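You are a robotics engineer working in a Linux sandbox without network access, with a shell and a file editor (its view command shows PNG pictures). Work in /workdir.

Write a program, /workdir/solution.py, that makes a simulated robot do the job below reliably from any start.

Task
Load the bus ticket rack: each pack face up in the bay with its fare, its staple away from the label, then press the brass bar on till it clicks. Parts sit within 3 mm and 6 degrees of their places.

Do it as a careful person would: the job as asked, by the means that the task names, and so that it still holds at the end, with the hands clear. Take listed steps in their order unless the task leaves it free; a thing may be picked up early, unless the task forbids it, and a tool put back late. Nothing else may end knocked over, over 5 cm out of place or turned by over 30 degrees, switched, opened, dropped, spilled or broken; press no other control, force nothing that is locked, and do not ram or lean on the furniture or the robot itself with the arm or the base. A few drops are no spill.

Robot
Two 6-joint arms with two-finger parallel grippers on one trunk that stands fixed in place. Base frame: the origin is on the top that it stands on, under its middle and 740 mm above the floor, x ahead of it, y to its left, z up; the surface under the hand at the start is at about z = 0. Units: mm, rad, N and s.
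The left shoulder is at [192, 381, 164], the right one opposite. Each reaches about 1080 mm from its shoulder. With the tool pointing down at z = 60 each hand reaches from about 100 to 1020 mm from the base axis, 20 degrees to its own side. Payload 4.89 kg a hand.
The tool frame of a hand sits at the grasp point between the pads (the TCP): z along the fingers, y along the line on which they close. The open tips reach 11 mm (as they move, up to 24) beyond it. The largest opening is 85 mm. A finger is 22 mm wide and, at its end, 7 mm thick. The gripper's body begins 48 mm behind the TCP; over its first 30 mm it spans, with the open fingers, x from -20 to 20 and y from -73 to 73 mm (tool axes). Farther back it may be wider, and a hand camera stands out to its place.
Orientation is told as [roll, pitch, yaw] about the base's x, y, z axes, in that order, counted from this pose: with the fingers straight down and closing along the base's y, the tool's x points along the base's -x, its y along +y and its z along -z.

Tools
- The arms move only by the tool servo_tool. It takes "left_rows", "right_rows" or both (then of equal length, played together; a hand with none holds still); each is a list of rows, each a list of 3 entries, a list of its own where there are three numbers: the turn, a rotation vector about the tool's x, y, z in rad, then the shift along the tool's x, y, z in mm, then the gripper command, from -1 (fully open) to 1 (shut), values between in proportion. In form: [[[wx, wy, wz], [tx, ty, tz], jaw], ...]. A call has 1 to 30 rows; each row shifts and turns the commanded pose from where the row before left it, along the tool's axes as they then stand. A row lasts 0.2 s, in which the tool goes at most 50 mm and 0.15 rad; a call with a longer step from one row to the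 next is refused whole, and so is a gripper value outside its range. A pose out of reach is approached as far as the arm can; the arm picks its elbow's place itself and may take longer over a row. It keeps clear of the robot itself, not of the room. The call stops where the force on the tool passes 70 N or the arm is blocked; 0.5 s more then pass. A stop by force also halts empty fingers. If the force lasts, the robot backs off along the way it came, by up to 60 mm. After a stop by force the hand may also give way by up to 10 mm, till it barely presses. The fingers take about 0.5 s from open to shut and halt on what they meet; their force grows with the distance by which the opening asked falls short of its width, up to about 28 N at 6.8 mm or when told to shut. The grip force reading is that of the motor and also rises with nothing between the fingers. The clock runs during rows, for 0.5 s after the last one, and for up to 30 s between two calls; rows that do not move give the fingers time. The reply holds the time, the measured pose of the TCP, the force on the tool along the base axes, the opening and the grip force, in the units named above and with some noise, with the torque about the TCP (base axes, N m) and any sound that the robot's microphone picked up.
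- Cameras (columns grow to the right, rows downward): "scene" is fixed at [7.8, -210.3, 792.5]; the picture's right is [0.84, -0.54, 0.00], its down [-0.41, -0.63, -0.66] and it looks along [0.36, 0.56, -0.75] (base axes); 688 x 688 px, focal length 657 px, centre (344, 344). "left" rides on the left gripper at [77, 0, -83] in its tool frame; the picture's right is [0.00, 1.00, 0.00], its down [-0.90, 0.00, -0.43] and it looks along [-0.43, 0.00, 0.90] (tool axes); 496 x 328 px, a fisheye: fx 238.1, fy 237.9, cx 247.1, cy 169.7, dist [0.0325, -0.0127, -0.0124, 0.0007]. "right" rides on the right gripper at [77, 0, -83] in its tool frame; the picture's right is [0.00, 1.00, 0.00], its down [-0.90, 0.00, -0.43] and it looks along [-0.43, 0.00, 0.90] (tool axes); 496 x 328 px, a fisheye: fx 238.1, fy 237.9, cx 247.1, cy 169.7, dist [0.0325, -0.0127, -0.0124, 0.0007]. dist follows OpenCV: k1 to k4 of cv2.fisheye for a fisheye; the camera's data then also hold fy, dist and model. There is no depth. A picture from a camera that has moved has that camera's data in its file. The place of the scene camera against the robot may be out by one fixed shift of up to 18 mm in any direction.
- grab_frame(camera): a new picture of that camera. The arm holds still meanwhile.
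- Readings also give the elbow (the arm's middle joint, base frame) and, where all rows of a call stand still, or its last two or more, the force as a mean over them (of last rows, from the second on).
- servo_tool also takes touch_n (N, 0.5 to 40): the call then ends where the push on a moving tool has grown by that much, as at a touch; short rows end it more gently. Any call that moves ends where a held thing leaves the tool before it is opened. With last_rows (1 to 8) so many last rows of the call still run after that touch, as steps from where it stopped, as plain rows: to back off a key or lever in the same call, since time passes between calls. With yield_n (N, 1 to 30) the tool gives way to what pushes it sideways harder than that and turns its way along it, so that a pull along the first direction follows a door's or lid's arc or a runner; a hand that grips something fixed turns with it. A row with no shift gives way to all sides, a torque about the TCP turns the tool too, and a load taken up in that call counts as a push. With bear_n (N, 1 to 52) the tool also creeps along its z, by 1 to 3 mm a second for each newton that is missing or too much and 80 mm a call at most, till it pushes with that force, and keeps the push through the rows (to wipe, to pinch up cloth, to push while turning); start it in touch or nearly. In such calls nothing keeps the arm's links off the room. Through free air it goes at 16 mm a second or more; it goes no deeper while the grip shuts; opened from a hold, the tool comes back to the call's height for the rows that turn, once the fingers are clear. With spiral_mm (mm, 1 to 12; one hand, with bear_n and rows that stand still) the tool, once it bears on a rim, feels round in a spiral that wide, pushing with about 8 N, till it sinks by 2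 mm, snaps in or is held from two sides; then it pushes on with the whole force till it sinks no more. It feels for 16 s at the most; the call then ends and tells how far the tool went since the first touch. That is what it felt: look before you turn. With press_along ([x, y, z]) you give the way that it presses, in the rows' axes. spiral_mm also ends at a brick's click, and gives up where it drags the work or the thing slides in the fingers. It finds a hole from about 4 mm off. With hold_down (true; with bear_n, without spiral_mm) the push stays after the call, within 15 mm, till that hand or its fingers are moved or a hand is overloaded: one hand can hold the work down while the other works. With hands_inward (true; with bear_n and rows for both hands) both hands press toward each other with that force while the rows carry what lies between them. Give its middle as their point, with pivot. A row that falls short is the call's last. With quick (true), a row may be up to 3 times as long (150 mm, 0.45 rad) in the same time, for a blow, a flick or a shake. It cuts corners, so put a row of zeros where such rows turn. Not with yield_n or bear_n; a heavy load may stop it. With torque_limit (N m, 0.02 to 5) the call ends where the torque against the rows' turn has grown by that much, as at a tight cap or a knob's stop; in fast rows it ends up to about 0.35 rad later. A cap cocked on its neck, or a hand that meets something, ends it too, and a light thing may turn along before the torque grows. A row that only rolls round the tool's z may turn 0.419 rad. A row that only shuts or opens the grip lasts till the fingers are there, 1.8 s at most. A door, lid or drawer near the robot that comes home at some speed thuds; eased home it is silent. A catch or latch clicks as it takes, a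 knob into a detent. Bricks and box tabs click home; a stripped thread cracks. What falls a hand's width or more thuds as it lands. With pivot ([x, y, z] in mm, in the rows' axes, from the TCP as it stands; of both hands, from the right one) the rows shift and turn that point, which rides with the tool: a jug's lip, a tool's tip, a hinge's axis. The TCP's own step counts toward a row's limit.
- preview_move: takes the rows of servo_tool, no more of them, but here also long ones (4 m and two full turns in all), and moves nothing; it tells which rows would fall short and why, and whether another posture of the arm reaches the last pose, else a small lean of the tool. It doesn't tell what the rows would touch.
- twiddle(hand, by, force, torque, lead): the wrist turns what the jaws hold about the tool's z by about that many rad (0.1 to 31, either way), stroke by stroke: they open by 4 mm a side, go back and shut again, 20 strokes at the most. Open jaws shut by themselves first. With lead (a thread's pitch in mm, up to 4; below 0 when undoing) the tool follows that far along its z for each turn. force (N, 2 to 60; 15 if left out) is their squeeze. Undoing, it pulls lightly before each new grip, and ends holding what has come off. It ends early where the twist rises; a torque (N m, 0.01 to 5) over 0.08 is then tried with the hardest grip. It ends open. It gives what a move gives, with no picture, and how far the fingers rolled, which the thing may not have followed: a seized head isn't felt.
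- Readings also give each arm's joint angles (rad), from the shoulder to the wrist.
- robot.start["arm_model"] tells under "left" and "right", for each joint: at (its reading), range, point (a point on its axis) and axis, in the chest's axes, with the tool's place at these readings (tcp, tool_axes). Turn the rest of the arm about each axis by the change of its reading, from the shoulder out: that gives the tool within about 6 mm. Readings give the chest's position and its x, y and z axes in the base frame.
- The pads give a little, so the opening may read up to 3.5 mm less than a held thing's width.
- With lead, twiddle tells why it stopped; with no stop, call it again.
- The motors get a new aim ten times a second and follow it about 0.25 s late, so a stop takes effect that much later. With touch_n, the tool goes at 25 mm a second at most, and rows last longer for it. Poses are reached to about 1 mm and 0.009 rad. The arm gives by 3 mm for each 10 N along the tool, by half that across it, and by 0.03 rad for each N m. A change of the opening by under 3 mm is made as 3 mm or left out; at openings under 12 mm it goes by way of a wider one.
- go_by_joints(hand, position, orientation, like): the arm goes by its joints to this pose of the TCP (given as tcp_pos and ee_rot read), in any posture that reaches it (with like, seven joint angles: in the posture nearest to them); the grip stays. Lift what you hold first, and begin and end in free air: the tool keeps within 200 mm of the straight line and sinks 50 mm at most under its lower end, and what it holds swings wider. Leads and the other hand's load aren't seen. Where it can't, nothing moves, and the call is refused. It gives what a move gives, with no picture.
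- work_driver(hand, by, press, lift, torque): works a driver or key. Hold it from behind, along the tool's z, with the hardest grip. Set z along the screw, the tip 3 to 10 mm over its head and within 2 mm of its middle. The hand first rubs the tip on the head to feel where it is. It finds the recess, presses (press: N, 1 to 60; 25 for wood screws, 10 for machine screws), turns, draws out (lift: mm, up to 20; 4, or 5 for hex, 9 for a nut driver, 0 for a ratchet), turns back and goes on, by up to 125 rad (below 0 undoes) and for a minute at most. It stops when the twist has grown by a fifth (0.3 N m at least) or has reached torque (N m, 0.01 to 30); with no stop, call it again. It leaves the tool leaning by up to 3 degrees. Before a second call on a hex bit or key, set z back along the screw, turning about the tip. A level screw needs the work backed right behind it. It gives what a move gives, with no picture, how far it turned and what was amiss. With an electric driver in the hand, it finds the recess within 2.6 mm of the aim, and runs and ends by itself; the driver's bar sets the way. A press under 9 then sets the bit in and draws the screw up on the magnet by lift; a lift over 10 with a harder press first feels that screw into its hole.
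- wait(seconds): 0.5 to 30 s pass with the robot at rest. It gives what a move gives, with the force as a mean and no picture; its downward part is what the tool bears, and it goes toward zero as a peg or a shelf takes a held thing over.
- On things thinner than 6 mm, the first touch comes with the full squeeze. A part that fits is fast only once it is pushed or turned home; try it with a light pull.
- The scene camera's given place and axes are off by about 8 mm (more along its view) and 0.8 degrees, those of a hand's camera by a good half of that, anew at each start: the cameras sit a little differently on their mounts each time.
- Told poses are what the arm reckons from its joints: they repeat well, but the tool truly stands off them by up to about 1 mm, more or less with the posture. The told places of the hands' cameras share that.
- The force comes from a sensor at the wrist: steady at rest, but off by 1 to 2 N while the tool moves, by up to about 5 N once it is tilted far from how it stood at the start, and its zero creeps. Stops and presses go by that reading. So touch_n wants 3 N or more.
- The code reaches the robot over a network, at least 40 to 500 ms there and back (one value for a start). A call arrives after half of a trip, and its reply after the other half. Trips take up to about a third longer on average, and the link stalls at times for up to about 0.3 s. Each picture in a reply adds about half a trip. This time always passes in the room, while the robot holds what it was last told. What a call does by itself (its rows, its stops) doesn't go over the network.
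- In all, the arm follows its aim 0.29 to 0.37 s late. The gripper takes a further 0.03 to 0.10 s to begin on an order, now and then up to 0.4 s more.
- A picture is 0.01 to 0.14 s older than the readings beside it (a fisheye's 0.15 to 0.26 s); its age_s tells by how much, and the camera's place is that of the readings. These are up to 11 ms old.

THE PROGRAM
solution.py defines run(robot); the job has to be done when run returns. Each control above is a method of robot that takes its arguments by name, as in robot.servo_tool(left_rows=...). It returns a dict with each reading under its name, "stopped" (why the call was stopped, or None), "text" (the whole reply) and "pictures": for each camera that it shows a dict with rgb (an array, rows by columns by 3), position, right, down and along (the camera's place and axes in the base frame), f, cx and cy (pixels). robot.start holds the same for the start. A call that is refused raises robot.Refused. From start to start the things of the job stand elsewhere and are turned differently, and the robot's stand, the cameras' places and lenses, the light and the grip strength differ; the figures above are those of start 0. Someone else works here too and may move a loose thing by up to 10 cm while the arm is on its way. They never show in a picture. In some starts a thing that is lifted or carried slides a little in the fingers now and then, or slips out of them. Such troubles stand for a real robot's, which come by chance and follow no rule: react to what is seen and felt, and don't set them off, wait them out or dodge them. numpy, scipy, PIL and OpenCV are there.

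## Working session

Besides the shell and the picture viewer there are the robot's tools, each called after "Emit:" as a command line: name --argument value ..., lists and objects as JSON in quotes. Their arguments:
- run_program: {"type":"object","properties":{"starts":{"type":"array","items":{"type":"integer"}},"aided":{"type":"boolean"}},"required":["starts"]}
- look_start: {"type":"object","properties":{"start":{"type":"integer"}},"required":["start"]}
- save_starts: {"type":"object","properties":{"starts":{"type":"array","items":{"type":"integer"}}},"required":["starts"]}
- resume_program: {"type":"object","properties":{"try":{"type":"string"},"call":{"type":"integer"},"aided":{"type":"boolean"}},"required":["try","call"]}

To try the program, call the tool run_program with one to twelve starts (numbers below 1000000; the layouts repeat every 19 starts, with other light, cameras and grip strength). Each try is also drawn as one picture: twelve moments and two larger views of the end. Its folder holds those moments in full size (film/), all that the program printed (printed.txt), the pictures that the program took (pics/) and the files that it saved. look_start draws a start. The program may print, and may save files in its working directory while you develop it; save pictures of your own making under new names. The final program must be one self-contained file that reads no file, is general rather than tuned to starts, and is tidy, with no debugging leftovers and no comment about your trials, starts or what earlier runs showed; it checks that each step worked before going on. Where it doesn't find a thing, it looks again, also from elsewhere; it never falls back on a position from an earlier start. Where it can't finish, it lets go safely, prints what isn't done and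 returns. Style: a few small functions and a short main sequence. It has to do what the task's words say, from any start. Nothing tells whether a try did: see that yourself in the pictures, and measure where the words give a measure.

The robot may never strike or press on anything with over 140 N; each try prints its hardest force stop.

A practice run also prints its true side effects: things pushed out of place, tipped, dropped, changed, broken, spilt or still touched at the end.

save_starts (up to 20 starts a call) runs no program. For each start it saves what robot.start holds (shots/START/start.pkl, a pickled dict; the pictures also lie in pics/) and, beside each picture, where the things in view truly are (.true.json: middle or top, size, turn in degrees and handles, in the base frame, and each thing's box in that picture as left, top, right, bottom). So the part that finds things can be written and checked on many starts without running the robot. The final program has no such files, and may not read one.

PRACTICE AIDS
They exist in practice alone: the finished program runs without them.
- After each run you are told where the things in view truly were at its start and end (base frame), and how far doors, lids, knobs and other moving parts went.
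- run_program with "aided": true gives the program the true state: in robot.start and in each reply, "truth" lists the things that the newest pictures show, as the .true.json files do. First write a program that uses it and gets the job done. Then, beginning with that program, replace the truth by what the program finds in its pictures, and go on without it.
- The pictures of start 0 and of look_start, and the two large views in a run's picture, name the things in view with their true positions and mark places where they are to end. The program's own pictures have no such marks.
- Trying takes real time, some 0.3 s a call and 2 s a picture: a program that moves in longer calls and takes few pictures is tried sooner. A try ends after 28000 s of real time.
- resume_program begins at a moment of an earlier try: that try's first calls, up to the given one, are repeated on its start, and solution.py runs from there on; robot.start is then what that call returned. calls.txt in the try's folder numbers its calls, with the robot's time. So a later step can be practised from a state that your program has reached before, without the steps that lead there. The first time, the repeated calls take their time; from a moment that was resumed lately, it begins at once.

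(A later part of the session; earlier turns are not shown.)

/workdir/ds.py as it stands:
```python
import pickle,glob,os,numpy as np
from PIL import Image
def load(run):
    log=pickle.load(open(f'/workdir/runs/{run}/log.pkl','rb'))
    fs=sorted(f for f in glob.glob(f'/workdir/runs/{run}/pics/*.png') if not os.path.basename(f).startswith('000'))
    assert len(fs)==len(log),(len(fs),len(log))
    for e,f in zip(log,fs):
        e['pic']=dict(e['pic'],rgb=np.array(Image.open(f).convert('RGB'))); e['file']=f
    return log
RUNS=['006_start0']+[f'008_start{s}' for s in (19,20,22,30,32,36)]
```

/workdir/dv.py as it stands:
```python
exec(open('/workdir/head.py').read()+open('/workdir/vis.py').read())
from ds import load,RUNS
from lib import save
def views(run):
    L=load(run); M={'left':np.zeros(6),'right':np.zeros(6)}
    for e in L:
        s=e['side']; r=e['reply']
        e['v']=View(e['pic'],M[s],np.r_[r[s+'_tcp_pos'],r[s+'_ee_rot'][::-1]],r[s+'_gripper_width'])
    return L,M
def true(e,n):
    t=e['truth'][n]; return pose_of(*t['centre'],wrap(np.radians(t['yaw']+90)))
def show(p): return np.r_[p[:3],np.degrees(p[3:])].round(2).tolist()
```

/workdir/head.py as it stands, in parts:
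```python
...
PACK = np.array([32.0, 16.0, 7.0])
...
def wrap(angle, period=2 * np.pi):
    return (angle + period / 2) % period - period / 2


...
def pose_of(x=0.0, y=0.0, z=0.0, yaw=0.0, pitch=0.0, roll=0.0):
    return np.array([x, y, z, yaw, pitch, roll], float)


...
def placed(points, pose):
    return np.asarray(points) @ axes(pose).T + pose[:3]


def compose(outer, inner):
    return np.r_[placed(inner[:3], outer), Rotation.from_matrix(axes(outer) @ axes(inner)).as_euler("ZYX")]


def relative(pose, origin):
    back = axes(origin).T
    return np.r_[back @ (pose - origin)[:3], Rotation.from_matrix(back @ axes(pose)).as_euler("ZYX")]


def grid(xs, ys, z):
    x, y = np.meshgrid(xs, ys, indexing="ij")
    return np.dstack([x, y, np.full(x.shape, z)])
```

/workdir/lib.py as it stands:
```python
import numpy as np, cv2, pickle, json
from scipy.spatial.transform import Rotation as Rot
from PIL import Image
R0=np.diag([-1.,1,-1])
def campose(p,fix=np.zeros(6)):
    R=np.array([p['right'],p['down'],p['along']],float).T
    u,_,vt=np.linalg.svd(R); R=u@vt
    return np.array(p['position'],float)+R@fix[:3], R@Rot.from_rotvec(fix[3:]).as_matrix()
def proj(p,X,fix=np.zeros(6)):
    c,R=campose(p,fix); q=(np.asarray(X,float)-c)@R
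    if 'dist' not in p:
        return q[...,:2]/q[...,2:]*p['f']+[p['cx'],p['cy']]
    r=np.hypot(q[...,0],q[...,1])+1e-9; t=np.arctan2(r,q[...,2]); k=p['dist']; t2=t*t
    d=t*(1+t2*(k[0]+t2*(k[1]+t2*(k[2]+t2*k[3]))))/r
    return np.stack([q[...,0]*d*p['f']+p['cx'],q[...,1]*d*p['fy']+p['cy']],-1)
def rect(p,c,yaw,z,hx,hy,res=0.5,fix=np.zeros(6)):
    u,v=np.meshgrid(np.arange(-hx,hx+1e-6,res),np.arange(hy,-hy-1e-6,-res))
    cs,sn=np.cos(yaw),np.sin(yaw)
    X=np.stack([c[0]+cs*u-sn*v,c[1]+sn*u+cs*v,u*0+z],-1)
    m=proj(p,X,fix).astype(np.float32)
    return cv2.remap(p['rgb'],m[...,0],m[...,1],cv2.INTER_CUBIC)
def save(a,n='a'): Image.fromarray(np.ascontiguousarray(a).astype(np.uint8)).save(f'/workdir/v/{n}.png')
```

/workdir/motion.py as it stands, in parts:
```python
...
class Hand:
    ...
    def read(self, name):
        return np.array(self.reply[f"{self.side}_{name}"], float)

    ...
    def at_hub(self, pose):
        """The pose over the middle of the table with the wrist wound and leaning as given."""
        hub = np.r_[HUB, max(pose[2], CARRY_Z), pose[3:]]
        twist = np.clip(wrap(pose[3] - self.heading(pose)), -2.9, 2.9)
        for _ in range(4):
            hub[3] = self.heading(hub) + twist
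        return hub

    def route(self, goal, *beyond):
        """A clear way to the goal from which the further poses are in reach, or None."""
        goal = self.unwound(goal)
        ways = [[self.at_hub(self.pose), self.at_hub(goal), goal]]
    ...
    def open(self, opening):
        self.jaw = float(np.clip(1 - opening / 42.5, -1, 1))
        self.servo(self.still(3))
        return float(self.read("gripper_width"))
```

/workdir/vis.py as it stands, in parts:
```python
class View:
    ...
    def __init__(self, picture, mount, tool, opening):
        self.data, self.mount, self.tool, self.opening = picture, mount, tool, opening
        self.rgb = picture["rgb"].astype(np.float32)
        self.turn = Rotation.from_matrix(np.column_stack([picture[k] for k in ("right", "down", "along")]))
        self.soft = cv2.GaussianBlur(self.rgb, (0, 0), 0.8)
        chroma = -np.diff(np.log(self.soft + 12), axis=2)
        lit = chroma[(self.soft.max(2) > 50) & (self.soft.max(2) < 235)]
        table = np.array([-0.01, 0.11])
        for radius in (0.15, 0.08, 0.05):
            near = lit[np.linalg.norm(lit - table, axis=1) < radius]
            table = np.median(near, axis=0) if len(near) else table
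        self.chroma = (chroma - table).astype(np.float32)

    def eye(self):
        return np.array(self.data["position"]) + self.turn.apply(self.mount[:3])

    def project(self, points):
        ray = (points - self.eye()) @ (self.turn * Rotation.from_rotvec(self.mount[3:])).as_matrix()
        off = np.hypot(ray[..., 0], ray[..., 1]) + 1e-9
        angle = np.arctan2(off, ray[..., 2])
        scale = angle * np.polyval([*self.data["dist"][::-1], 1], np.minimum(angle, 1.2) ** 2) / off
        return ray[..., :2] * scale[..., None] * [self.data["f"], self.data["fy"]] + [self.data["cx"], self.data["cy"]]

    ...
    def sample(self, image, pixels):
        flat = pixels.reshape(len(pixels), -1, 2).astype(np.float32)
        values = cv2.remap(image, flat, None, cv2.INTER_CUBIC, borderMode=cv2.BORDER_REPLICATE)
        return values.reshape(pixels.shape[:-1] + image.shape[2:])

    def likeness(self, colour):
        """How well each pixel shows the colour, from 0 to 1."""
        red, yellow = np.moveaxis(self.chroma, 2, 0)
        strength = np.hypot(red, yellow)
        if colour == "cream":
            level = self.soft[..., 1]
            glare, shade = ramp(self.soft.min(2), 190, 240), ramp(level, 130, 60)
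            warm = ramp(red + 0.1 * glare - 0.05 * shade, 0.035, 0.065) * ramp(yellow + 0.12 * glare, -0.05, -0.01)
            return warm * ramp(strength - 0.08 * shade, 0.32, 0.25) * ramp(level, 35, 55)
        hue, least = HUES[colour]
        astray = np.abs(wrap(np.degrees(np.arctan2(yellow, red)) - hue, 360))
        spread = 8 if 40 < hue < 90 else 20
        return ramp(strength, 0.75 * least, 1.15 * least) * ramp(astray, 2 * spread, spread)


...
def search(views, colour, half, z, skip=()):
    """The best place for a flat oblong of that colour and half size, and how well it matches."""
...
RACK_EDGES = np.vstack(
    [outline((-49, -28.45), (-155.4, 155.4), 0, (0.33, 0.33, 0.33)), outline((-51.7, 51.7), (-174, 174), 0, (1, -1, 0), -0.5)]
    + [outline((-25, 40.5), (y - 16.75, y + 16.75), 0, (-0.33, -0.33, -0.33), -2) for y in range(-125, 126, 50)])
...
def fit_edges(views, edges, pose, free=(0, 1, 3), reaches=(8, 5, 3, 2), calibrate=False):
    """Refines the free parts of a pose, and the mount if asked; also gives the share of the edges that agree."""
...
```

```bash
cd /workdir && cat >> vis.py <<'E'


FACE = grid(np.arange(-31, 31.1, 0.5), np.arange(-15, 15.1, 0.5), PACK[2])


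def ticket_print():
    """The ink on a pack's face: staple, lines of text, fare, frame and the boxes down both sides."""
    x, y = FACE[..., 0], np.abs(FACE[..., 1])
    blocks = [(28.6, 29.4, 0, 6, 0.7), (20.3, 24.7, 0, 13, 0.5), (13.3, 15.7, 0, 13, 0.45), (-1, 1.7, 0, 7, 0.5),
              (-21.3, -8, 0, 7.6, 0.4), (17.75, 18.25, 0, 14.5, 0.6), (-30.55, -30.05, 0, 14.5, 0.6),
              (-30.3, 18, 14.25, 14.75, 0.6), (-30.3, 10.7, 8.45, 8.95, 0.4)]
    for rule in np.linspace(-24.44, 10.7, 7):
        blocks += [(rule - 0.25, rule + 0.25, 8.7, 14.5, 0.4), (rule - 4.1, rule - 1.8, 10.7, 12.5, 0.4)]
    cover = lambda value, low, high: np.clip(2 * (np.minimum(high, value + 0.25) - np.maximum(low, value - 0.25)), 0, 1)
    return -sum(ink * cover(x, x0, x1) * cover(y, y0 or -1, y1) for x0, x1, y0, y1, ink in blocks)


def face_of(view, pose):
    return np.log(view.sample(view.rgb.sum(2), view.project(placed(FACE, pose))).clip(0) + 30)


def fit_print(view, pattern, pose, free=(0, 1, 3), blurs=(5, 2.5, 1.2)):
    """Lays the pattern over a pack's face; gives the pose, freed in its own axes, and the correlation."""
    scale, free = np.array([1, 1, 1, 0.03, 0.03, 0.03]), list(free)

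    def detail(image, blur):
        band = cv2.GaussianBlur(image, (0, 0), blur) - cv2.GaussianBlur(image, (0, 0), 3 * blur + 4)
        return (band - band.mean()).ravel() / (np.linalg.norm(band - band.mean()) + 1e-9)

    def moved(change):
        step = np.zeros(6)
        step[free] = change
        return compose(pose, step * scale)

    change = np.zeros(len(free))
    for blur in blurs:
        wanted = detail(pattern, blur)
        misses = lambda c: detail(face_of(view, moved(c)), blur) - wanted
        for _ in range(6):
            miss = misses(change)
            slopes = np.column_stack([(misses(change + d) - misses(change - d)) / 0.4 for d in 0.2 * np.eye(len(free))])
            step = np.linalg.solve(slopes.T @ slopes + 1e-5 * np.eye(len(free)), -slopes.T @ miss)
            change += np.clip(step / max(1 - miss @ miss / 2, 0.5), -1.5, 1.5)
    return moved(change), 1 - np.sum(misses(change) ** 2) / 2
E
cat >> dv.py <<'E'
import pickle
def calibrated(run):
    L,M=views(run); m=pickle.load(open('/workdir/v/mounts.pkl','rb'))[run]
    for s in M: M[s][:]=m[s]
    return L
def diff(a,b): d=a-b; d[3:]=wrap(d[3:]); return d
E
cat > t.py <<'E'
from dv import *
import time
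P=ticket_print(); ims=[]
for r in RUNS:
    L=calibrated(r)
    for e in L:
        k=e['tag'].split()
        if k[0]!='hover' or k[1]=='bar': continue
        t=true(e,k[1]+' ticket pack'); v=e['v']; t0=time.time()
        s,p=search([v],k[1],PACK,12); p[2]=7
        C=[fit_print(v,P,p+pose_of(yaw=f)) for f in (0,np.pi)]
        q,c=max(C,key=lambda c:c[1])
        q6,c6=fit_print(v,P,q,free=range(6),blurs=(2,1.2))
        print(r[4:],k[1][:3],f"{s:.2f} {np.hypot(*(p-t)[:2]):.1f}",[round(float(c[1]),2) for c in C],show(relative(q,t))[:4],round(c6,2),show(relative(q6,q)),round(time.time()-t0,1))
        f=face_of(v,q); ims.append(np.clip((f-f.mean())*200+150,0,255))
ims=ims[:39]+[np.clip(P*200+200,0,255)]
save(cv2.resize(np.vstack([np.hstack(ims[i:i+10]) for i in range(0,40,10)]),None,fx=2,fy=2))
E
python3 t.py
```

```text
start0 cre 0.96 1.0 [0.23, 0.53] [0.23, -0.79, 0.0, -0.09] 0.35 [-2.84, 0.13, 7.11, 0.73, 0.98, 2.53] 2.6
start0 yel 0.96 0.0 [0.57, 0.23] [0.32, 0.43, 0.0, -0.46] 0.49 [-2.05, 0.22, 3.94, 0.47, -2.69, 0.42] 2.6
start0 pur 0.97 1.0 [0.59, 0.15] [0.39, -0.17, 0.0, 0.46] 0.48 [-0.21, -0.27, 1.87, -0.21, -0.08, -0.88] 2.4
start0 ora 0.94 0.0 [0.58, 0.19] [0.21, 0.6, 0.0, -0.58] 0.53 [-0.55, 0.05, 1.91, -0.01, -0.14, 0.89] 2.5
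start0 blu 0.97 1.0 [0.57, 0.17] [1.44, 0.79, 0.0, -0.57] 0.53 [-3.87, -0.39, 6.15, 0.09, 2.71, -0.37] 2.5
start19 cre 0.97 1.0 [0.22, 0.54] [-0.11, -0.42, 0.0, 0.11] 0.51 [-1.23, 0.0, 1.45, 0.15, 3.1, 0.89] 2.5
start19 yel 0.97 2.0 [0.55, 0.26] [2.1, -0.35, 0.0, -0.34] 0.48 [-1.7, -0.33, 1.88, -0.63, 3.35, -2.01] 2.3
start19 pur 0.96 1.0 [0.56, 0.13] [0.27, -0.87, 0.0, 0.44] 0.55 [-1.16, 0.38, 2.69, -0.19, 0.66, 1.21] 3.4
start19 ora 0.97 0.0 [0.56, 0.22] [0.37, -0.0, 0.0, -0.78] 0.46 [-1.52, -0.0, 1.49, -0.25, 4.02, 0.33] 3.4
start19 gre 0.00 600.7 [0.5, 0.5] [29.39, -600.0, 0.0, -78.0] 0.5 [0.0, 0.0, 0.0, 0.0, 0.0, 0.0] 2.5
start20 cre 0.94 0.0 [0.22, 0.56] [0.17, -0.2, 0.0, 0.07] 0.55 [0.06, 0.17, 0.43, -0.09, -0.71, 1.58] 2.5
start20 yel 0.93 1.4 [0.59, 0.25] [0.58, -0.18, 0.0, -0.27] 0.55 [-0.02, -0.03, 0.84, 0.19, -0.18, -0.1] 2.7
start20 pur 0.98 0.0 [0.17, 0.55] [0.29, 0.01, 0.0, -0.45] 0.54 [-1.83, -0.16, 3.21, -0.14, 1.86, -0.27] 3.3
start20 ora 0.91 3.2 [0.15, 0.53] [0.81, -0.19, 0.0, -0.51] 0.51 [-0.53, 0.02, 0.83, -0.12, 1.74, 0.3] 3.0
start20 ora 0.90 2.0 [0.17, 0.58] [0.99, -0.46, 0.0, -0.33] 0.45 [-0.65, 0.03, 2.68, -0.03, 2.95, 0.24] 5.3
start20 gre 0.96 1.4 [0.17, 0.57] [0.75, 0.06, 0.0, -0.2] 0.58 [-1.0, -0.02, 1.67, -0.1, 2.09, 0.26] 5.2
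start20 blu 0.97 0.0 [0.59, 0.13] [-0.74, -0.4, 0.0, 0.21] 0.56 [0.48, -0.03, 1.14, 0.03, -2.28, -0.46] 3.3
start22 cre 0.98 1.0 [0.56, 0.22] [-0.13, 0.06, 0.0, -0.22] 0.54 [-1.85, 0.39, 4.57, 1.13, 0.99, 2.06] 3.4
start22 yel 0.98 1.0 [0.62, 0.26] [-0.21, -0.38, 0.0, 0.17] 0.59 [-1.09, 0.21, 2.81, 0.12, -0.4, 0.45] 2.5
start22 yel 0.96 1.0 [0.6, 0.24] [0.37, -1.27, 0.0, 0.31] 0.59 [-1.89, -0.02, 3.02, 0.1, 2.27, -0.41] 2.3
start22 pur 0.98 1.4 [0.15, 0.61] [0.54, -1.08, 0.0, 0.56] 0.62 [-1.22, 0.05, 2.47, -0.08, 0.78, -0.41] 2.2
start22 ora 0.97 1.0 [0.21, 0.6] [-0.23, -0.72, 0.0, -0.03] 0.61 [0.07, -0.46, 0.16, -0.06, -0.39, -3.43] 2.6
start22 ora 0.95 2.2 [0.2, 0.56] [-0.63, -1.14, 0.0, 0.08] 0.52 [-8.44, -0.21, 15.78, -1.77, 7.25, -2.83] 2.4
start22 gre 0.99 2.0 [0.62, 0.13] [-0.31, 0.03, 0.0, -0.54] 0.59 [-1.9, 0.03, 4.27, 0.42, 1.9, 0.58] 2.5
start22 blu 0.97 1.4 [0.59, 0.18] [-0.3, -0.26, 0.0, -0.53] 0.51 [-1.01, 0.26, 3.32, 0.33, 0.54, 0.67] 3.7
start30 cre 0.96 1.0 [0.55, 0.23] [0.2, -1.01, 0.0, 0.14] 0.5 [-4.18, -0.25, 7.11, 0.54, 5.37, 0.67] 3.9
start30 yel 0.97 2.2 [0.24, 0.61] [0.92, -0.3, 0.0, -0.21] 0.56 [-1.08, 0.04, 1.21, -0.07, 3.14, 0.5] 3.0
start30 yel 0.95 1.4 [0.25, 0.59] [0.77, 0.01, 0.0, -0.31] 0.46 [0.4, -0.03, 0.0, -0.11, 3.55, -0.48] 2.7
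start30 pur 0.96 1.0 [0.56, 0.24] [0.35, -0.22, 0.0, 0.43] 0.48 [-0.98, 0.16, 3.2, -0.46, 1.88, -0.14] 3.3
start30 ora 0.90 2.2 [0.6, 0.21] [-0.35, -0.08, 0.0, 0.04] 0.57 [0.33, -0.49, 0.55, -1.08, -1.14, -1.09] 2.1
start30 ora 0.91 0.0 [0.53, 0.15] [-0.31, -0.31, 0.0, -0.06] 0.41 [-4.4, -0.32, 9.41, 0.55, 2.0, 0.22] 3.0
start30 gre 0.98 1.4 [0.17, 0.58] [-0.07, 0.67, 0.0, 0.23] 0.53 [-1.47, -0.17, 1.88, -0.13, 4.2, -0.78] 2.4
start30 blu 0.97 1.0 [0.54, 0.18] [0.01, 0.52, 0.0, 0.14] 0.54 [-1.75, 0.11, 3.02, 0.06, 3.04, 0.97] 2.4
start32 cre 0.95 1.0 [0.22, 0.56] [-0.25, 0.32, 0.0, -0.17] 0.54 [0.01, -0.28, -0.24, 0.23, 2.04, -2.81] 2.4
start32 yel 0.96 1.4 [0.58, 0.25] [-0.39, 0.13, 0.0, 0.05] 0.5 [-3.09, 0.24, 6.53, 1.08, 0.4, 2.56] 2.9
start32 pur 0.97 1.4 [0.55, 0.11] [-0.05, -0.34, 0.0, 0.21] 0.56 [-2.68, -0.42, 5.02, -0.8, 2.96, -2.13] 4.7
start32 ora 0.95 1.0 [0.57, 0.17] [-0.19, -0.52, 0.0, 0.19] 0.49 [-0.79, 0.03, 2.81, 0.18, 2.06, 0.29] 2.7
start32 gre 0.95 1.0 [0.16, 0.58] [-0.04, -0.59, 0.0, 0.4] 0.47 [-4.48, -0.27, 6.99, -0.52, 3.29, -1.05] 2.4
start32 blu 0.84 1.0 [0.18, 0.58] [-0.43, 0.05, 0.0, -0.04] 0.55 [0.26, 0.6, 1.0, 0.27, 0.3, -0.46] 3.5
start32 blu 0.97 2.0 [0.17, 0.56] [0.12, 0.59, 0.0, 0.14] 0.51 [-7.56, 0.56, 13.76, 1.02, 6.82, -0.15] 4.2
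start36 cre 0.88 5.1 [0.39, 0.06] [0.46, 0.42, 0.0, -0.96] 0.37 [1.58, -0.04, -2.82, 0.32, 3.35, 0.78] 2.3
start36 cre 0.91 2.0 [0.55, 0.1] [0.5, -0.11, 0.0, -0.09] 0.55 [-1.01, 0.03, 1.68, -0.05, 0.77, -0.01] 1.9
start36 yel 0.97 2.8 [0.25, 0.56] [-1.24, 0.67, 0.0, 0.12] 0.45 [-2.97, 0.15, 3.99, -0.05, 0.57, 0.99] 4.1
start36 pur 0.96 2.0 [0.1, 0.56] [-0.0, 0.23, 0.0, 0.56] 0.41 [-10.31, -0.51, 15.74, -2.88, 4.28, -6.27] 3.4
start36 ora 0.93 1.4 [0.2, 0.53] [0.29, -0.27, 0.0, -0.35] 0.48 [-3.06, 0.15, 3.05, 0.23, -1.15, -0.48] 2.6
start36 ora 0.95 0.0 [0.17, 0.59] [1.04, 0.1, 0.0, -0.1] 0.57 [-1.31, 0.15, 1.87, -0.05, 2.81, 1.15] 3.5
start36 ora 0.97 0.0 [0.34, 0.12] [7.09, 0.91, 0.0, 4.96] 0.26 [12.12, 2.04, -13.53, -2.32, 4.35, 6.78] 3.1
start36 gre 0.96 1.4 [0.16, 0.6] [0.42, -0.37, 0.0, -0.09] 0.51 [-0.72, 0.16, 2.51, 0.19, 0.5, 0.32] 5.3
start36 blu 0.95 1.4 [0.59, 0.16] [-0.53, 1.0, 0.0, -0.25] 0.55 [-1.61, -0.02, 3.58, 0.15, 1.3, -0.76] 5.3
```

View /workdir/v/a.png

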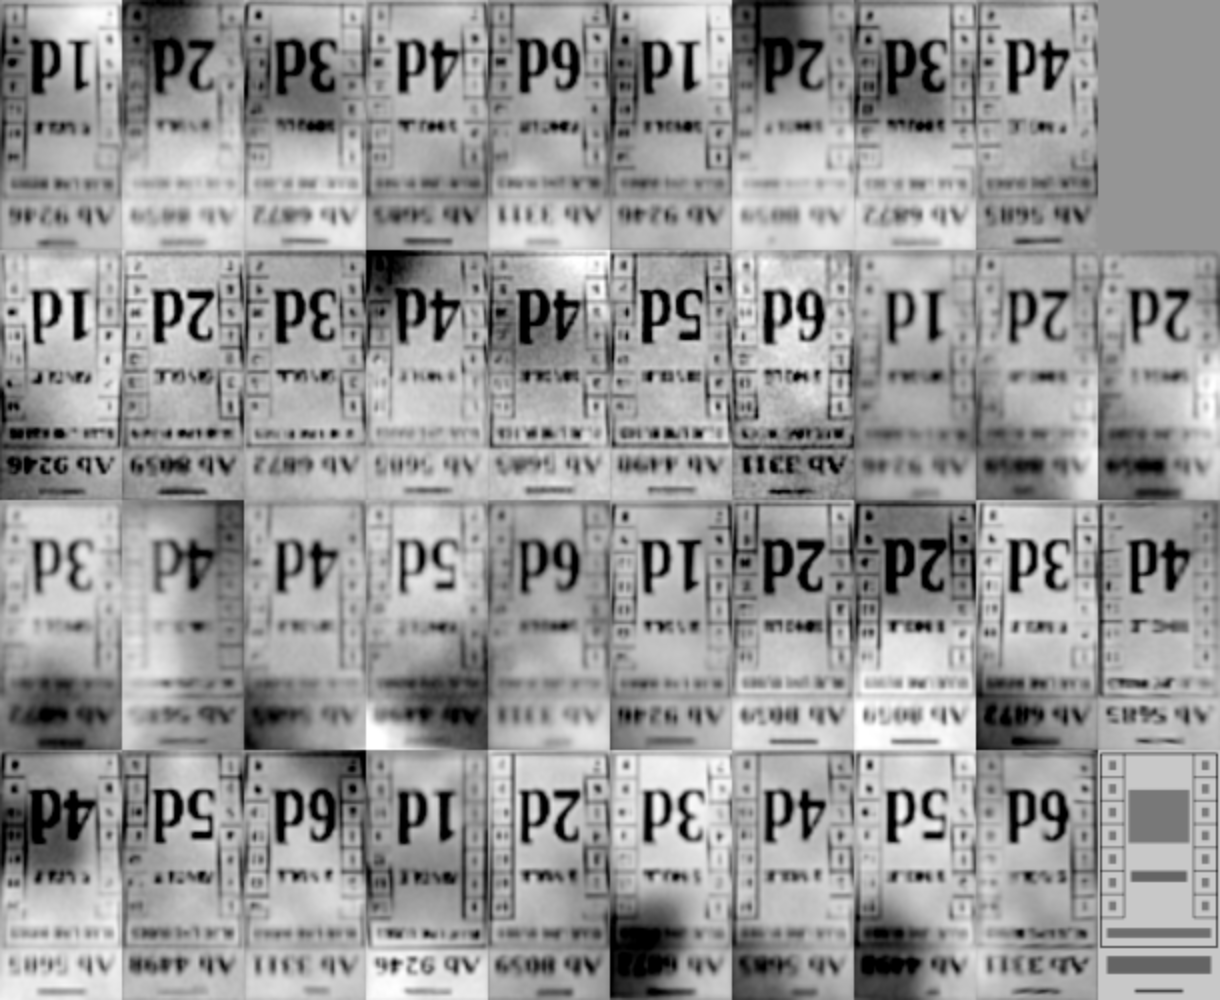

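```bash
cd /workdir && python3 - <<'E'
s=open('vis.py').read()
a=s.index("        for _ in range(6):\n            miss = misses(change)")
s=s[:a]+'''        for _ in range(4):
            miss = misses(change)
            slopes = np.column_stack([(misses(change + d) - miss) / 0.1 for d in 0.1 * np.eye(len(free))])
            step = np.linalg.solve(slopes.T @ slopes + 1e-5 * np.eye(len(free)), -slopes.T @ miss)
            change += np.clip(step / max(1 - miss @ miss / 2, 0.5), -1.5, 1.5)
    return moved(change), 1 - np.sum(misses(change) ** 2) / 2
'''
open('vis.py','w').write(s)
E
cat > t.py <<'E'
from dv import *
import time
P=ticket_print(); ims=[]
for r in RUNS:
    L=calibrated(r)
    for e in L:
        k=e['tag'].split()
        if k[0]!='held' or k[1]=='bar' or e['v'].opening<25: continue
        t=true(e,k[1]+' ticket pack'); v=e['v']; t0=time.time()
        p=compose(v.tool,pose_of(z=-21.3,yaw=0 if abs(wrap(v.tool[3]-t[3]))<1 else np.pi))
        q,c=fit_print(v,P,p,free=(0,1,2),blurs=(2.5,1.2))
        q6,c6=fit_print(v,P,q,free=(0,1,2,3,4),blurs=(1.2,))
        rk,a=fit_edges([v],RACK_EDGES,true(e,'ticket rack')+pose_of(z=1))
        print(r[9:],k[1][:3],'true',relative(t,v.tool)[:3].round(1).tolist(),e['truth'][k[1]+' ticket pack']['tilt'],'fit',relative(q,v.tool)[:3].round(1).tolist(),round(c,2),np.round(show(relative(q6,v.tool))[:5],1).tolist(),round(c6,2),'rack',round(a,2),np.round(show(diff(rk,true(e,'ticket rack'))),1)[[0,1,3]].tolist())
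        f=face_of(v,q); ims.append(np.clip((f-f.mean())*200+150,0,255))
save(cv2.resize(np.vstack([np.hstack(ims[i:i+10]) for i in range(0,20,10)]),None,fx=2,fy=2))
E
python3 t.py
```

```text
0 cre true [-0.1, -0.1, -20.7] 0 fit [0.9, 0.6, -20.9] 0.57 [1.2, 0.7, -21.6, 0.2, 0.6] 0.52 rack 0.81 [0.2, -0.3, -0.0]
0 yel true [0.6, 0.8, -22.1] 0 fit [-0.2, 0.5, -21.1] 0.53 [-0.9, 0.5, -20.1, 0.4, 0.4] 0.52 rack 0.84 [-0.7, -0.2, -0.0]
0 pur true [0.2, -0.4, -24.2] 0 fit [0.6, 0.5, -23.8] 0.6 [0.6, 0.6, -23.8, 0.5, -0.0] 0.6 rack 0.81 [0.4, 0.4, 0.1]
0 ora true [-0.5, 0.1, -21.8] 0 fit [0.7, 0.5, -21.5] 0.59 [1.1, 0.5, -22.0, -0.2, -0.3] 0.59 rack 0.82 [-0.0, 0.6, -0.0]
0 blu true [0.2, -0.4, -24.3] 1 fit [1.5, 0.6, -23.8] 0.57 [1.4, 0.7, -23.6, 0.3, 0.2] 0.57 rack 0.84 [0.2, 0.8, -0.0]
19 cre true [-0.8, -0.4, -22.4] 0 fit [0.3, -0.2, -22.2] 0.58 [0.0, -0.1, -22.2, 0.3, 0.9] 0.54 rack 0.87 [0.3, -0.8, 0.0]
19 yel true [-0.5, -0.1, -20.5] 0 fit [1.3, 1.1, -20.1] 0.55 [1.4, 0.9, -20.2, 0.6, -0.1] 0.56 rack 0.8 [1.0, -0.1, -0.0]
19 pur true [-1.1, 0.6, -21.9] 0 fit [0.0, -0.0, -21.8] 0.61 [-0.5, 0.0, -21.1, 0.4, 0.5] 0.61 rack 0.81 [-0.3, -0.6, -0.3]
19 ora true [-0.5, 0.2, -21.3] 0 fit [0.5, -0.1, -21.2] 0.57 [-0.4, 0.0, -20.1, 0.5, 1.0] 0.58 rack 0.76 [0.0, -0.6, 0.0]
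20 cre true [0.1, 0.3, -21.0] 0 fit [0.6, -0.0, -19.9] 0.61 [-0.3, -0.0, -18.9, -179.9, -1.2] 0.61 rack 0.68 [-1.3, -0.6, 0.7]
20 yel true [1.2, 0.1, -20.6] 0 fit [0.5, -0.3, -20.6] 0.6 [0.2, -0.2, -20.1, 0.4, 0.2] 0.61 rack 0.8 [-0.2, -0.0, -0.3]
20 pur true [1.1, 0.3, -20.1] 0 fit [1.4, -0.2, -20.2] 0.57 [1.0, -0.1, -19.7, 0.4, 0.5] 0.57 rack 0.84 [-0.3, -0.1, -0.3]
20 ora true [0.2, 0.5, -21.1] 0 fit [0.3, -0.3, -21.0] 0.6 [0.1, -0.3, -20.8, 0.1, 0.2] 0.6 rack 0.83 [-1.0, -0.5, -0.0]
20 gre true [-0.5, -0.2, -21.5] 0 fit [-0.9, -0.2, -21.1] 0.6 [-1.3, -0.1, -20.5, 0.6, 0.6] 0.6 rack 0.7 [-1.1, -0.5, 0.0]
20 blu true [1.1, -0.5, -22.1] 0 fit [1.1, -0.5, -21.9] 0.59 [0.4, -0.6, -21.2, 179.8, 0.2] 0.58 rack 0.47 [-0.6, 0.4, -0.8]
22 cre true [0.3, 0.1, -22.0] 0 fit [-0.3, 0.2, -21.2] 0.46 [-1.2, 0.4, -19.8, 0.4, -0.7] 0.39 rack 0.8 [-1.4, 0.1, -0.6]
22 yel true [1.0, 0.2, -24.8] 0 fit [-0.1, 0.1, -23.4] 0.58 [0.6, 0.2, -24.0, 1.0, -0.9] 0.55 rack 0.78 [-1.0, 0.1, -0.6]
22 pur true [0.5, 0.3, -21.7] 0 fit [0.8, -0.1, -21.6] 0.55 [-0.2, 0.2, -19.6, 0.7, -0.3] 0.49 rack 0.79 [-1.0, 0.0, -0.5]
22 ora true [0.1, -0.4, -23.9] 0 fit [-0.8, 0.0, -22.7] 0.6 [-1.7, 0.2, -21.6, 0.4, 0.9] 0.6 rack 0.73 [-1.2, -0.2, 0.4]
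22 gre true [-0.5, -0.6, -21.3] 0 fit [-0.4, 0.0, -21.3] 0.6 [-0.7, 0.2, -20.3, 0.5, -0.4] 0.48 rack 0.74 [-1.1, 0.0, 0.4]
22 blu true [-0.2, 0.0, -21.7] 0 fit [-0.5, 0.3, -21.2] 0.55 [-2.1, 0.5, -19.0, -0.1, 1.7] 0.55 rack 0.69 [-1.1, -0.1, 0.3]
30 cre true [-0.9, -0.6, -26.5] 1 fit [-4.2, 0.9, -18.6] 0.16 [-3.4, 1.4, -21.6, 1.8, 1.4] 0.38 rack 0.89 [0.3, 0.2, 0.2]
30 yel true [-0.1, 0.2, -21.9] 0 fit [0.8, 0.7, -21.6] 0.61 [0.6, 0.7, -21.2, 0.3, -0.2] 0.6 rack 0.75 [0.4, -0.0, 0.2]
30 pur true [0.2, -0.5, -22.0] 0 fit [0.2, 0.2, -21.3] 0.54 [0.4, 0.2, -21.5, 0.1, 1.1] 0.53 rack 0.81 [0.1, 0.2, 0.2]
30 ora true [-0.5, -0.2, -21.1] 0 fit [-0.1, 0.5, -21.6] 0.59 [-0.5, 0.4, -21.2, 0.1, 0.6] 0.59 rack 0.7 [0.4, 0.2, 0.2]
30 gre true [-0.3, 0.1, -20.6] 0 fit [0.8, 0.3, -20.4] 0.63 [0.9, 0.3, -20.4, 0.3, -0.0] 0.63 rack 0.64 [0.2, -0.0, 0.2]
30 blu true [-0.4, -0.4, -21.1] 1 fit [-0.0, 0.2, -20.9] 0.61 [0.3, 0.3, -21.3, 0.4, -0.4] 0.6 rack 0.61 [0.5, -0.1, 0.3]
32 cre true [-0.3, 0.3, -22.2] 0 fit [0.5, -0.4, -22.2] 0.58 [-1.0, -0.5, -20.5, -179.7, -1.2] 0.59 rack 0.6 [-2.6, -0.2, -0.4]
32 yel true [0.1, -0.3, -21.3] 0 fit [0.2, 0.1, -20.8] 0.59 [0.1, 0.2, -20.8, 0.2, -0.0] 0.59 rack 0.86 [0.6, -0.4, -0.4]
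32 pur true [0.2, -0.3, -20.1] 0 fit [0.4, 0.0, -20.1] 0.57 [0.4, 0.2, -20.0, 0.0, 0.0] 0.57 rack 0.83 [-0.4, -0.5, 0.3]
32 ora true [-0.6, -0.3, -21.9] 0 fit [-0.1, -0.0, -21.1] 0.56 [0.3, 0.1, -21.6, -0.0, -0.5] 0.56 rack 0.8 [-0.5, -0.3, -0.4]
32 gre true [-0.7, -0.2, -21.1] 0 fit [-0.4, 0.1, -21.0] 0.6 [-1.1, 0.3, -20.1, 0.2, 0.7] 0.59 rack 0.74 [-0.6, -0.2, -0.4]
32 blu true [-0.3, 0.7, -20.9] 0 fit [0.2, 0.2, -20.4] 0.56 [-0.1, 0.3, -20.0, 0.4, 0.3] 0.55 rack 0.7 [-0.4, -0.3, -0.4]
36 cre true [0.3, 0.0, -21.2] 0 fit [1.1, 0.6, -21.3] 0.55 [0.1, 0.9, -20.6, 1.2, 1.5] 0.48 rack 0.78 [0.1, -0.1, -0.4]
36 yel true [-0.1, -0.1, -24.7] 1 fit [-3.1, 0.7, -19.7] 0.25 [-1.7, 0.3, -22.7, 0.8, -0.4] 0.5 rack 0.87 [-0.4, -1.0, -0.5]
36 pur true [0.6, 0.1, -20.9] 0 fit [0.5, 0.4, -20.9] 0.58 [0.1, 0.6, -20.4, 0.7, 0.3] 0.57 rack 0.76 [0.4, 0.1, -0.4]
36 ora true [0.2, 0.2, -21.0] 180 fit [-0.8, -0.3, -19.1] 0.14 [-6.0, 1.0, -13.3, 0.3, 5.0] 0.19 rack 0.73 [-0.2, 0.2, 0.4]
36 gre true [-0.3, 0.3, -21.0] 0 fit [0.0, 0.6, -20.8] 0.57 [-0.8, 0.9, -19.9, 0.7, 0.9] 0.57 rack 0.69 [-0.2, 0.4, 0.4]
36 blu true [-0.5, 0.4, -22.2] 0 fit [-0.1, 0.8, -21.0] 0.55 [-0.4, 1.1, -20.8, 0.9, 0.4] 0.55 rack 0.67 [-0.3, 0.6, 0.4]
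```

View /workdir/v/a.png

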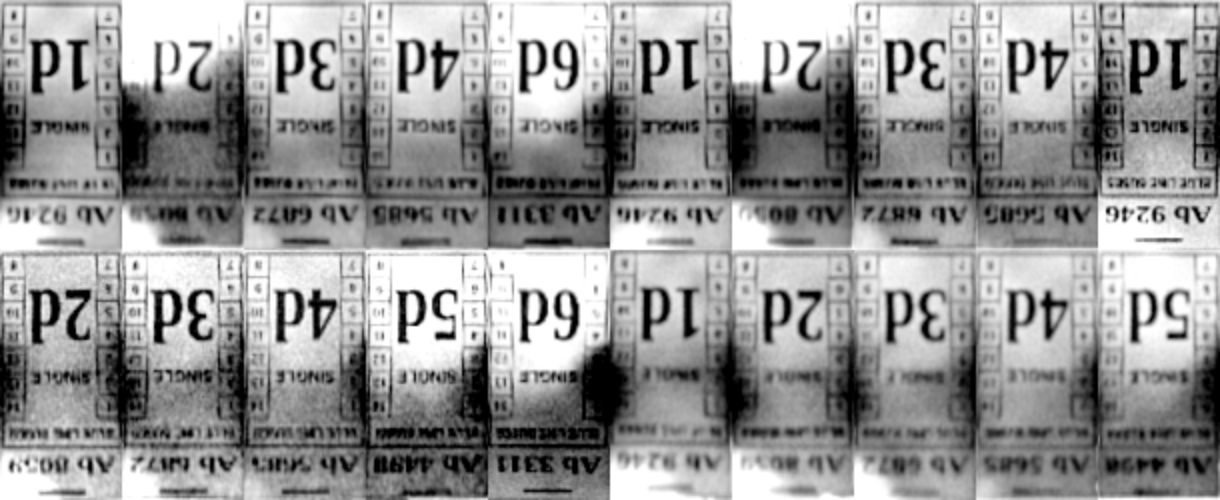

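```bash
cd /workdir && python3 - <<'E'
s=open('vis.py').read()
a=s.index("def face_of(view, pose):")
s=s[:a]+'''def fit_print(view, pattern, pose, free=(0, 1, 3), blurs=(4, 2, 1)):
    """Lays the pattern over a pack's face; gives the pose, freed in its own axes, and the correlation."""
    scale, free = np.array([1, 1, 1, 0.03, 0.03, 0.03]), list(free)

    def detail(image, blur):
        image = cv2.GaussianBlur(image, (0, 0), blur).ravel()
        return (image - image.mean()) / (np.linalg.norm(image - image.mean()) + 1e-9)

    def moved(change):
        step = np.zeros(6)
        step[free] = change
        return compose(pose, step * scale)

    change = np.zeros(len(free))
    for blur in blurs:
        wanted = detail(pattern, blur)
        for _ in range(4):
            seen, *near = (detail(view.face(moved(change + d)), blur) for d in 0.1 * np.eye(len(free) + 1, len(free), -1))
            slopes = (np.array(near) - seen) / 0.1
            step = np.linalg.solve(slopes @ slopes.T + 1e-5 * np.eye(len(free)), slopes @ (wanted - seen))
            change += np.clip(step / max(seen @ wanted, 0.5), -1.5, 1.5)
    return moved(change), float(seen @ wanted)
'''
s=s.replace("return -sum(ink","return sum(ink")
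s=s.replace('''    def likeness(self''','''    def face(self, pose):
        """The ink on the upper face of a pack at this pose, whatever the shadows on it."""
        level = np.log(self.sample(self.rgb.sum(2), self.project(placed(FACE, pose))).clip(0) + 30)
        return cv2.morphologyEx(level, cv2.MORPH_BLACKHAT, np.ones((9, 9), np.uint8))

    def likeness(self''')
s=s.replace("self.sample(self.rgb.sum(2),","self.sample(self.grey,").replace("        self.soft = cv2","        self.grey = self.rgb.sum(2)\n        self.soft = cv2")
open('vis.py','w').write(s)
E
cat > t.py <<'E'
from dv import *
import time
P=ticket_print(); F=[];G=[];E=[]
big=grid(np.arange(-36,36.1,.25),np.arange(-20,20.1,.25),7.)
for r in RUNS:
    L=calibrated(r)
    for e in L:
        k=e['tag'].split()
        if k[0]!='held' or k[1]=='bar' or e['v'].opening<25 or e['truth'][k[1]+' ticket pack']['tilt']>90: continue
        t=true(e,k[1]+' ticket pack'); v=e['v']; t0=time.time()
        p=compose(v.tool,pose_of(z=-21.3,yaw=0 if abs(wrap(v.tool[3]-t[3]))<1 else np.pi))
        q,c=fit_print(v,P,p,free=(0,1,2))
        d=relative(q,t); E.append(np.r_[d[:3],relative(q,v.tool)[1]])
        print(r[9:],k[1][:3],relative(t,v.tool)[2].round(1),d[:3].round(1).tolist(),round(c,2),round(time.time()-t0,2),end=' | ')
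        F.append(v.face(q)/v.face(q).mean())
        g=np.log(v.sample(v.grey,v.project(placed(big,q))).clip(0)+30); G.append(g-g[40:-40,30:-30].mean())
print(); print(np.mean(E,0),np.std(E,0))
F=np.mean(F,0); G=np.mean(G,0); np.save('v/F.npy',F)
print('x profile near/far',G[:32,50:110].mean(1).round(2),G[-32:,50:110].mean(1).round(2)); print('y',G[30:90,:32].mean(0).round(2),G[30:90,-32:].mean(0).round(2))
up=lambda a,k:cv2.resize(a,None,fx=k,fy=k,interpolation=cv2.INTER_NEAREST)
a=up(np.clip(255-F*70,0,255),7); b=up(np.clip(255-P*300,0,255),7); c=up(np.clip(G*150+170,0,255),3)
c=np.vstack([c,np.zeros((a.shape[0]-c.shape[0],c.shape[1]))])
save(np.hstack([a,b,c]))
E
python3 t.py
```

```text
0 cre -20.7 [1.2, 0.7, -0.2] 0.63 0.17 | 0 yel -22.1 [-0.6, -0.5, 0.8] 0.61 0.05 | 0 pur -24.2 [0.3, 0.9, 0.4] 0.65 0.07 | 0 ora -21.8 [0.8, 0.2, 0.9] 0.66 0.09 | 0 blu -24.3 [1.2, 0.9, 0.6] 0.65 0.14 | 19 cre -22.4 [1.1, 0.1, 0.2] 0.64 0.05 | 19 yel -20.5 [1.5, 0.8, 0.8] 0.63 0.05 | 19 pur -21.9 [1.0, -0.6, 0.1] 0.66 0.06 | 19 ora -21.3 [1.3, -0.1, -0.3] 0.64 0.05 | 20 cre -21.0 [-0.3, 0.3, 1.2] 0.66 0.13 | 20 yel -20.6 [-0.9, -0.4, 0.4] 0.67 0.14 | 20 pur -20.1 [0.7, -0.5, -0.7] 0.62 0.13 | 20 ora -21.1 [0.2, -0.6, -0.1] 0.64 0.15 | 20 gre -21.5 [-0.2, 0.2, 0.1] 0.64 0.06 | 20 blu -22.1 [0.9, 0.1, 1.5] 0.66 0.05 | 22 cre -22.0 [-1.0, 0.0, 0.3] 0.59 0.05 | 22 yel -24.8 [-0.7, -0.2, 0.7] 0.6 0.05 | 22 pur -21.7 [0.8, -0.5, -0.6] 0.6 0.05 | 22 ora -23.9 [-1.0, 0.3, 1.2] 0.65 0.05 | 22 gre -21.3 [-0.5, 0.6, 1.1] 0.66 0.05 | 22 blu -21.7 [-0.3, 0.2, 0.4] 0.62 0.13 | 30 cre -26.5 [-0.1, 0.7, 0.8] 0.64 0.05 | 30 yel -21.9 [0.9, 0.3, 0.1] 0.69 0.05 | 30 pur -22.0 [0.6, 0.7, 0.4] 0.67 0.05 | 30 ora -21.1 [0.1, 0.6, -0.1] 0.69 0.05 | 30 gre -20.6 [0.7, 0.2, 0.6] 0.7 0.05 | 30 blu -21.1 [0.5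, 0.6, -0.1] 0.68 0.14 | 32 cre -22.2 [0.4, 0.8, 1.3] 0.66 0.04 | 32 yel -21.3 [0.1, 0.5, 0.1] 0.64 0.04 | 32 pur -20.1 [0.2, 0.4, 0.0] 0.64 0.04 | 32 ora -21.9 [0.1, 0.5, 1.3] 0.64 0.04 | 32 gre -21.1 [0.1, 0.5, 0.3] 0.66 0.04 | 32 blu -20.9 [0.2, -0.4, 0.9] 0.63 0.04 | 36 cre -21.2 [0.4, 0.6, 0.5] 0.61 0.05 | 36 yel -24.7 [-1.7, -0.0, 2.0] 0.64 0.05 | 36 pur -20.9 [-0.2, 0.2, 0.1] 0.62 0.05 | 36 gre -21.0 [0.2, 0.3, 0.3] 0.59 0.05 | 36 blu -22.2 [0.6, 0.5, 0.9] 0.61 0.04 | 
[0.22505994 0.23339067 0.47962892 0.16266298] [0.72196746 0.43131247 0.57412058 0.31917259]
x profile near/far [0.53 0.53 0.53 0.53 0.53 0.53 0.52 0.52 0.51 0.5  0.51 0.51 0.53 0.54
 0.52 0.49 0.45 0.42 0.42 0.42 0.39 0.31 0.21 0.15 0.17 0.26 0.37 0.45
 0.5  0.51 0.5  0.5 ] [ 0.1   0.01 -0.07 -0.11 -0.12 -0.08 -0.    0.09  0.17  0.25  0.33  0.42
  0.52  0.63  0.73  0.82  0.88  0.92  0.94  0.95  0.96  0.96  0.96  0.96
  0.96  0.96  0.97  0.97  0.97  0.97  0.97  0.97]
y [-0.32 -0.33 -0.33 -0.33 -0.33 -0.34 -0.34 -0.34 -0.34 -0.34 -0.34 -0.36
 -0.37 -0.36 -0.27 -0.1   0.07  0.21  0.27  0.25  0.15  0.05  0.04  0.14
  0.28  0.37  0.39  0.38  0.36  0.32  0.28  0.24] [ 0.22  0.27  0.32  0.36  0.37  0.37  0.33  0.23  0.07 -0.04  0.    0.13
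  0.22  0.21  0.11 -0.06 -0.25 -0.41 -0.5  -0.53 -0.54 -0.54 -0.54 -0.55
 -0.56 -0.57 -0.58 -0.59 -0.59 -0.6  -0.6  -0.61]
```

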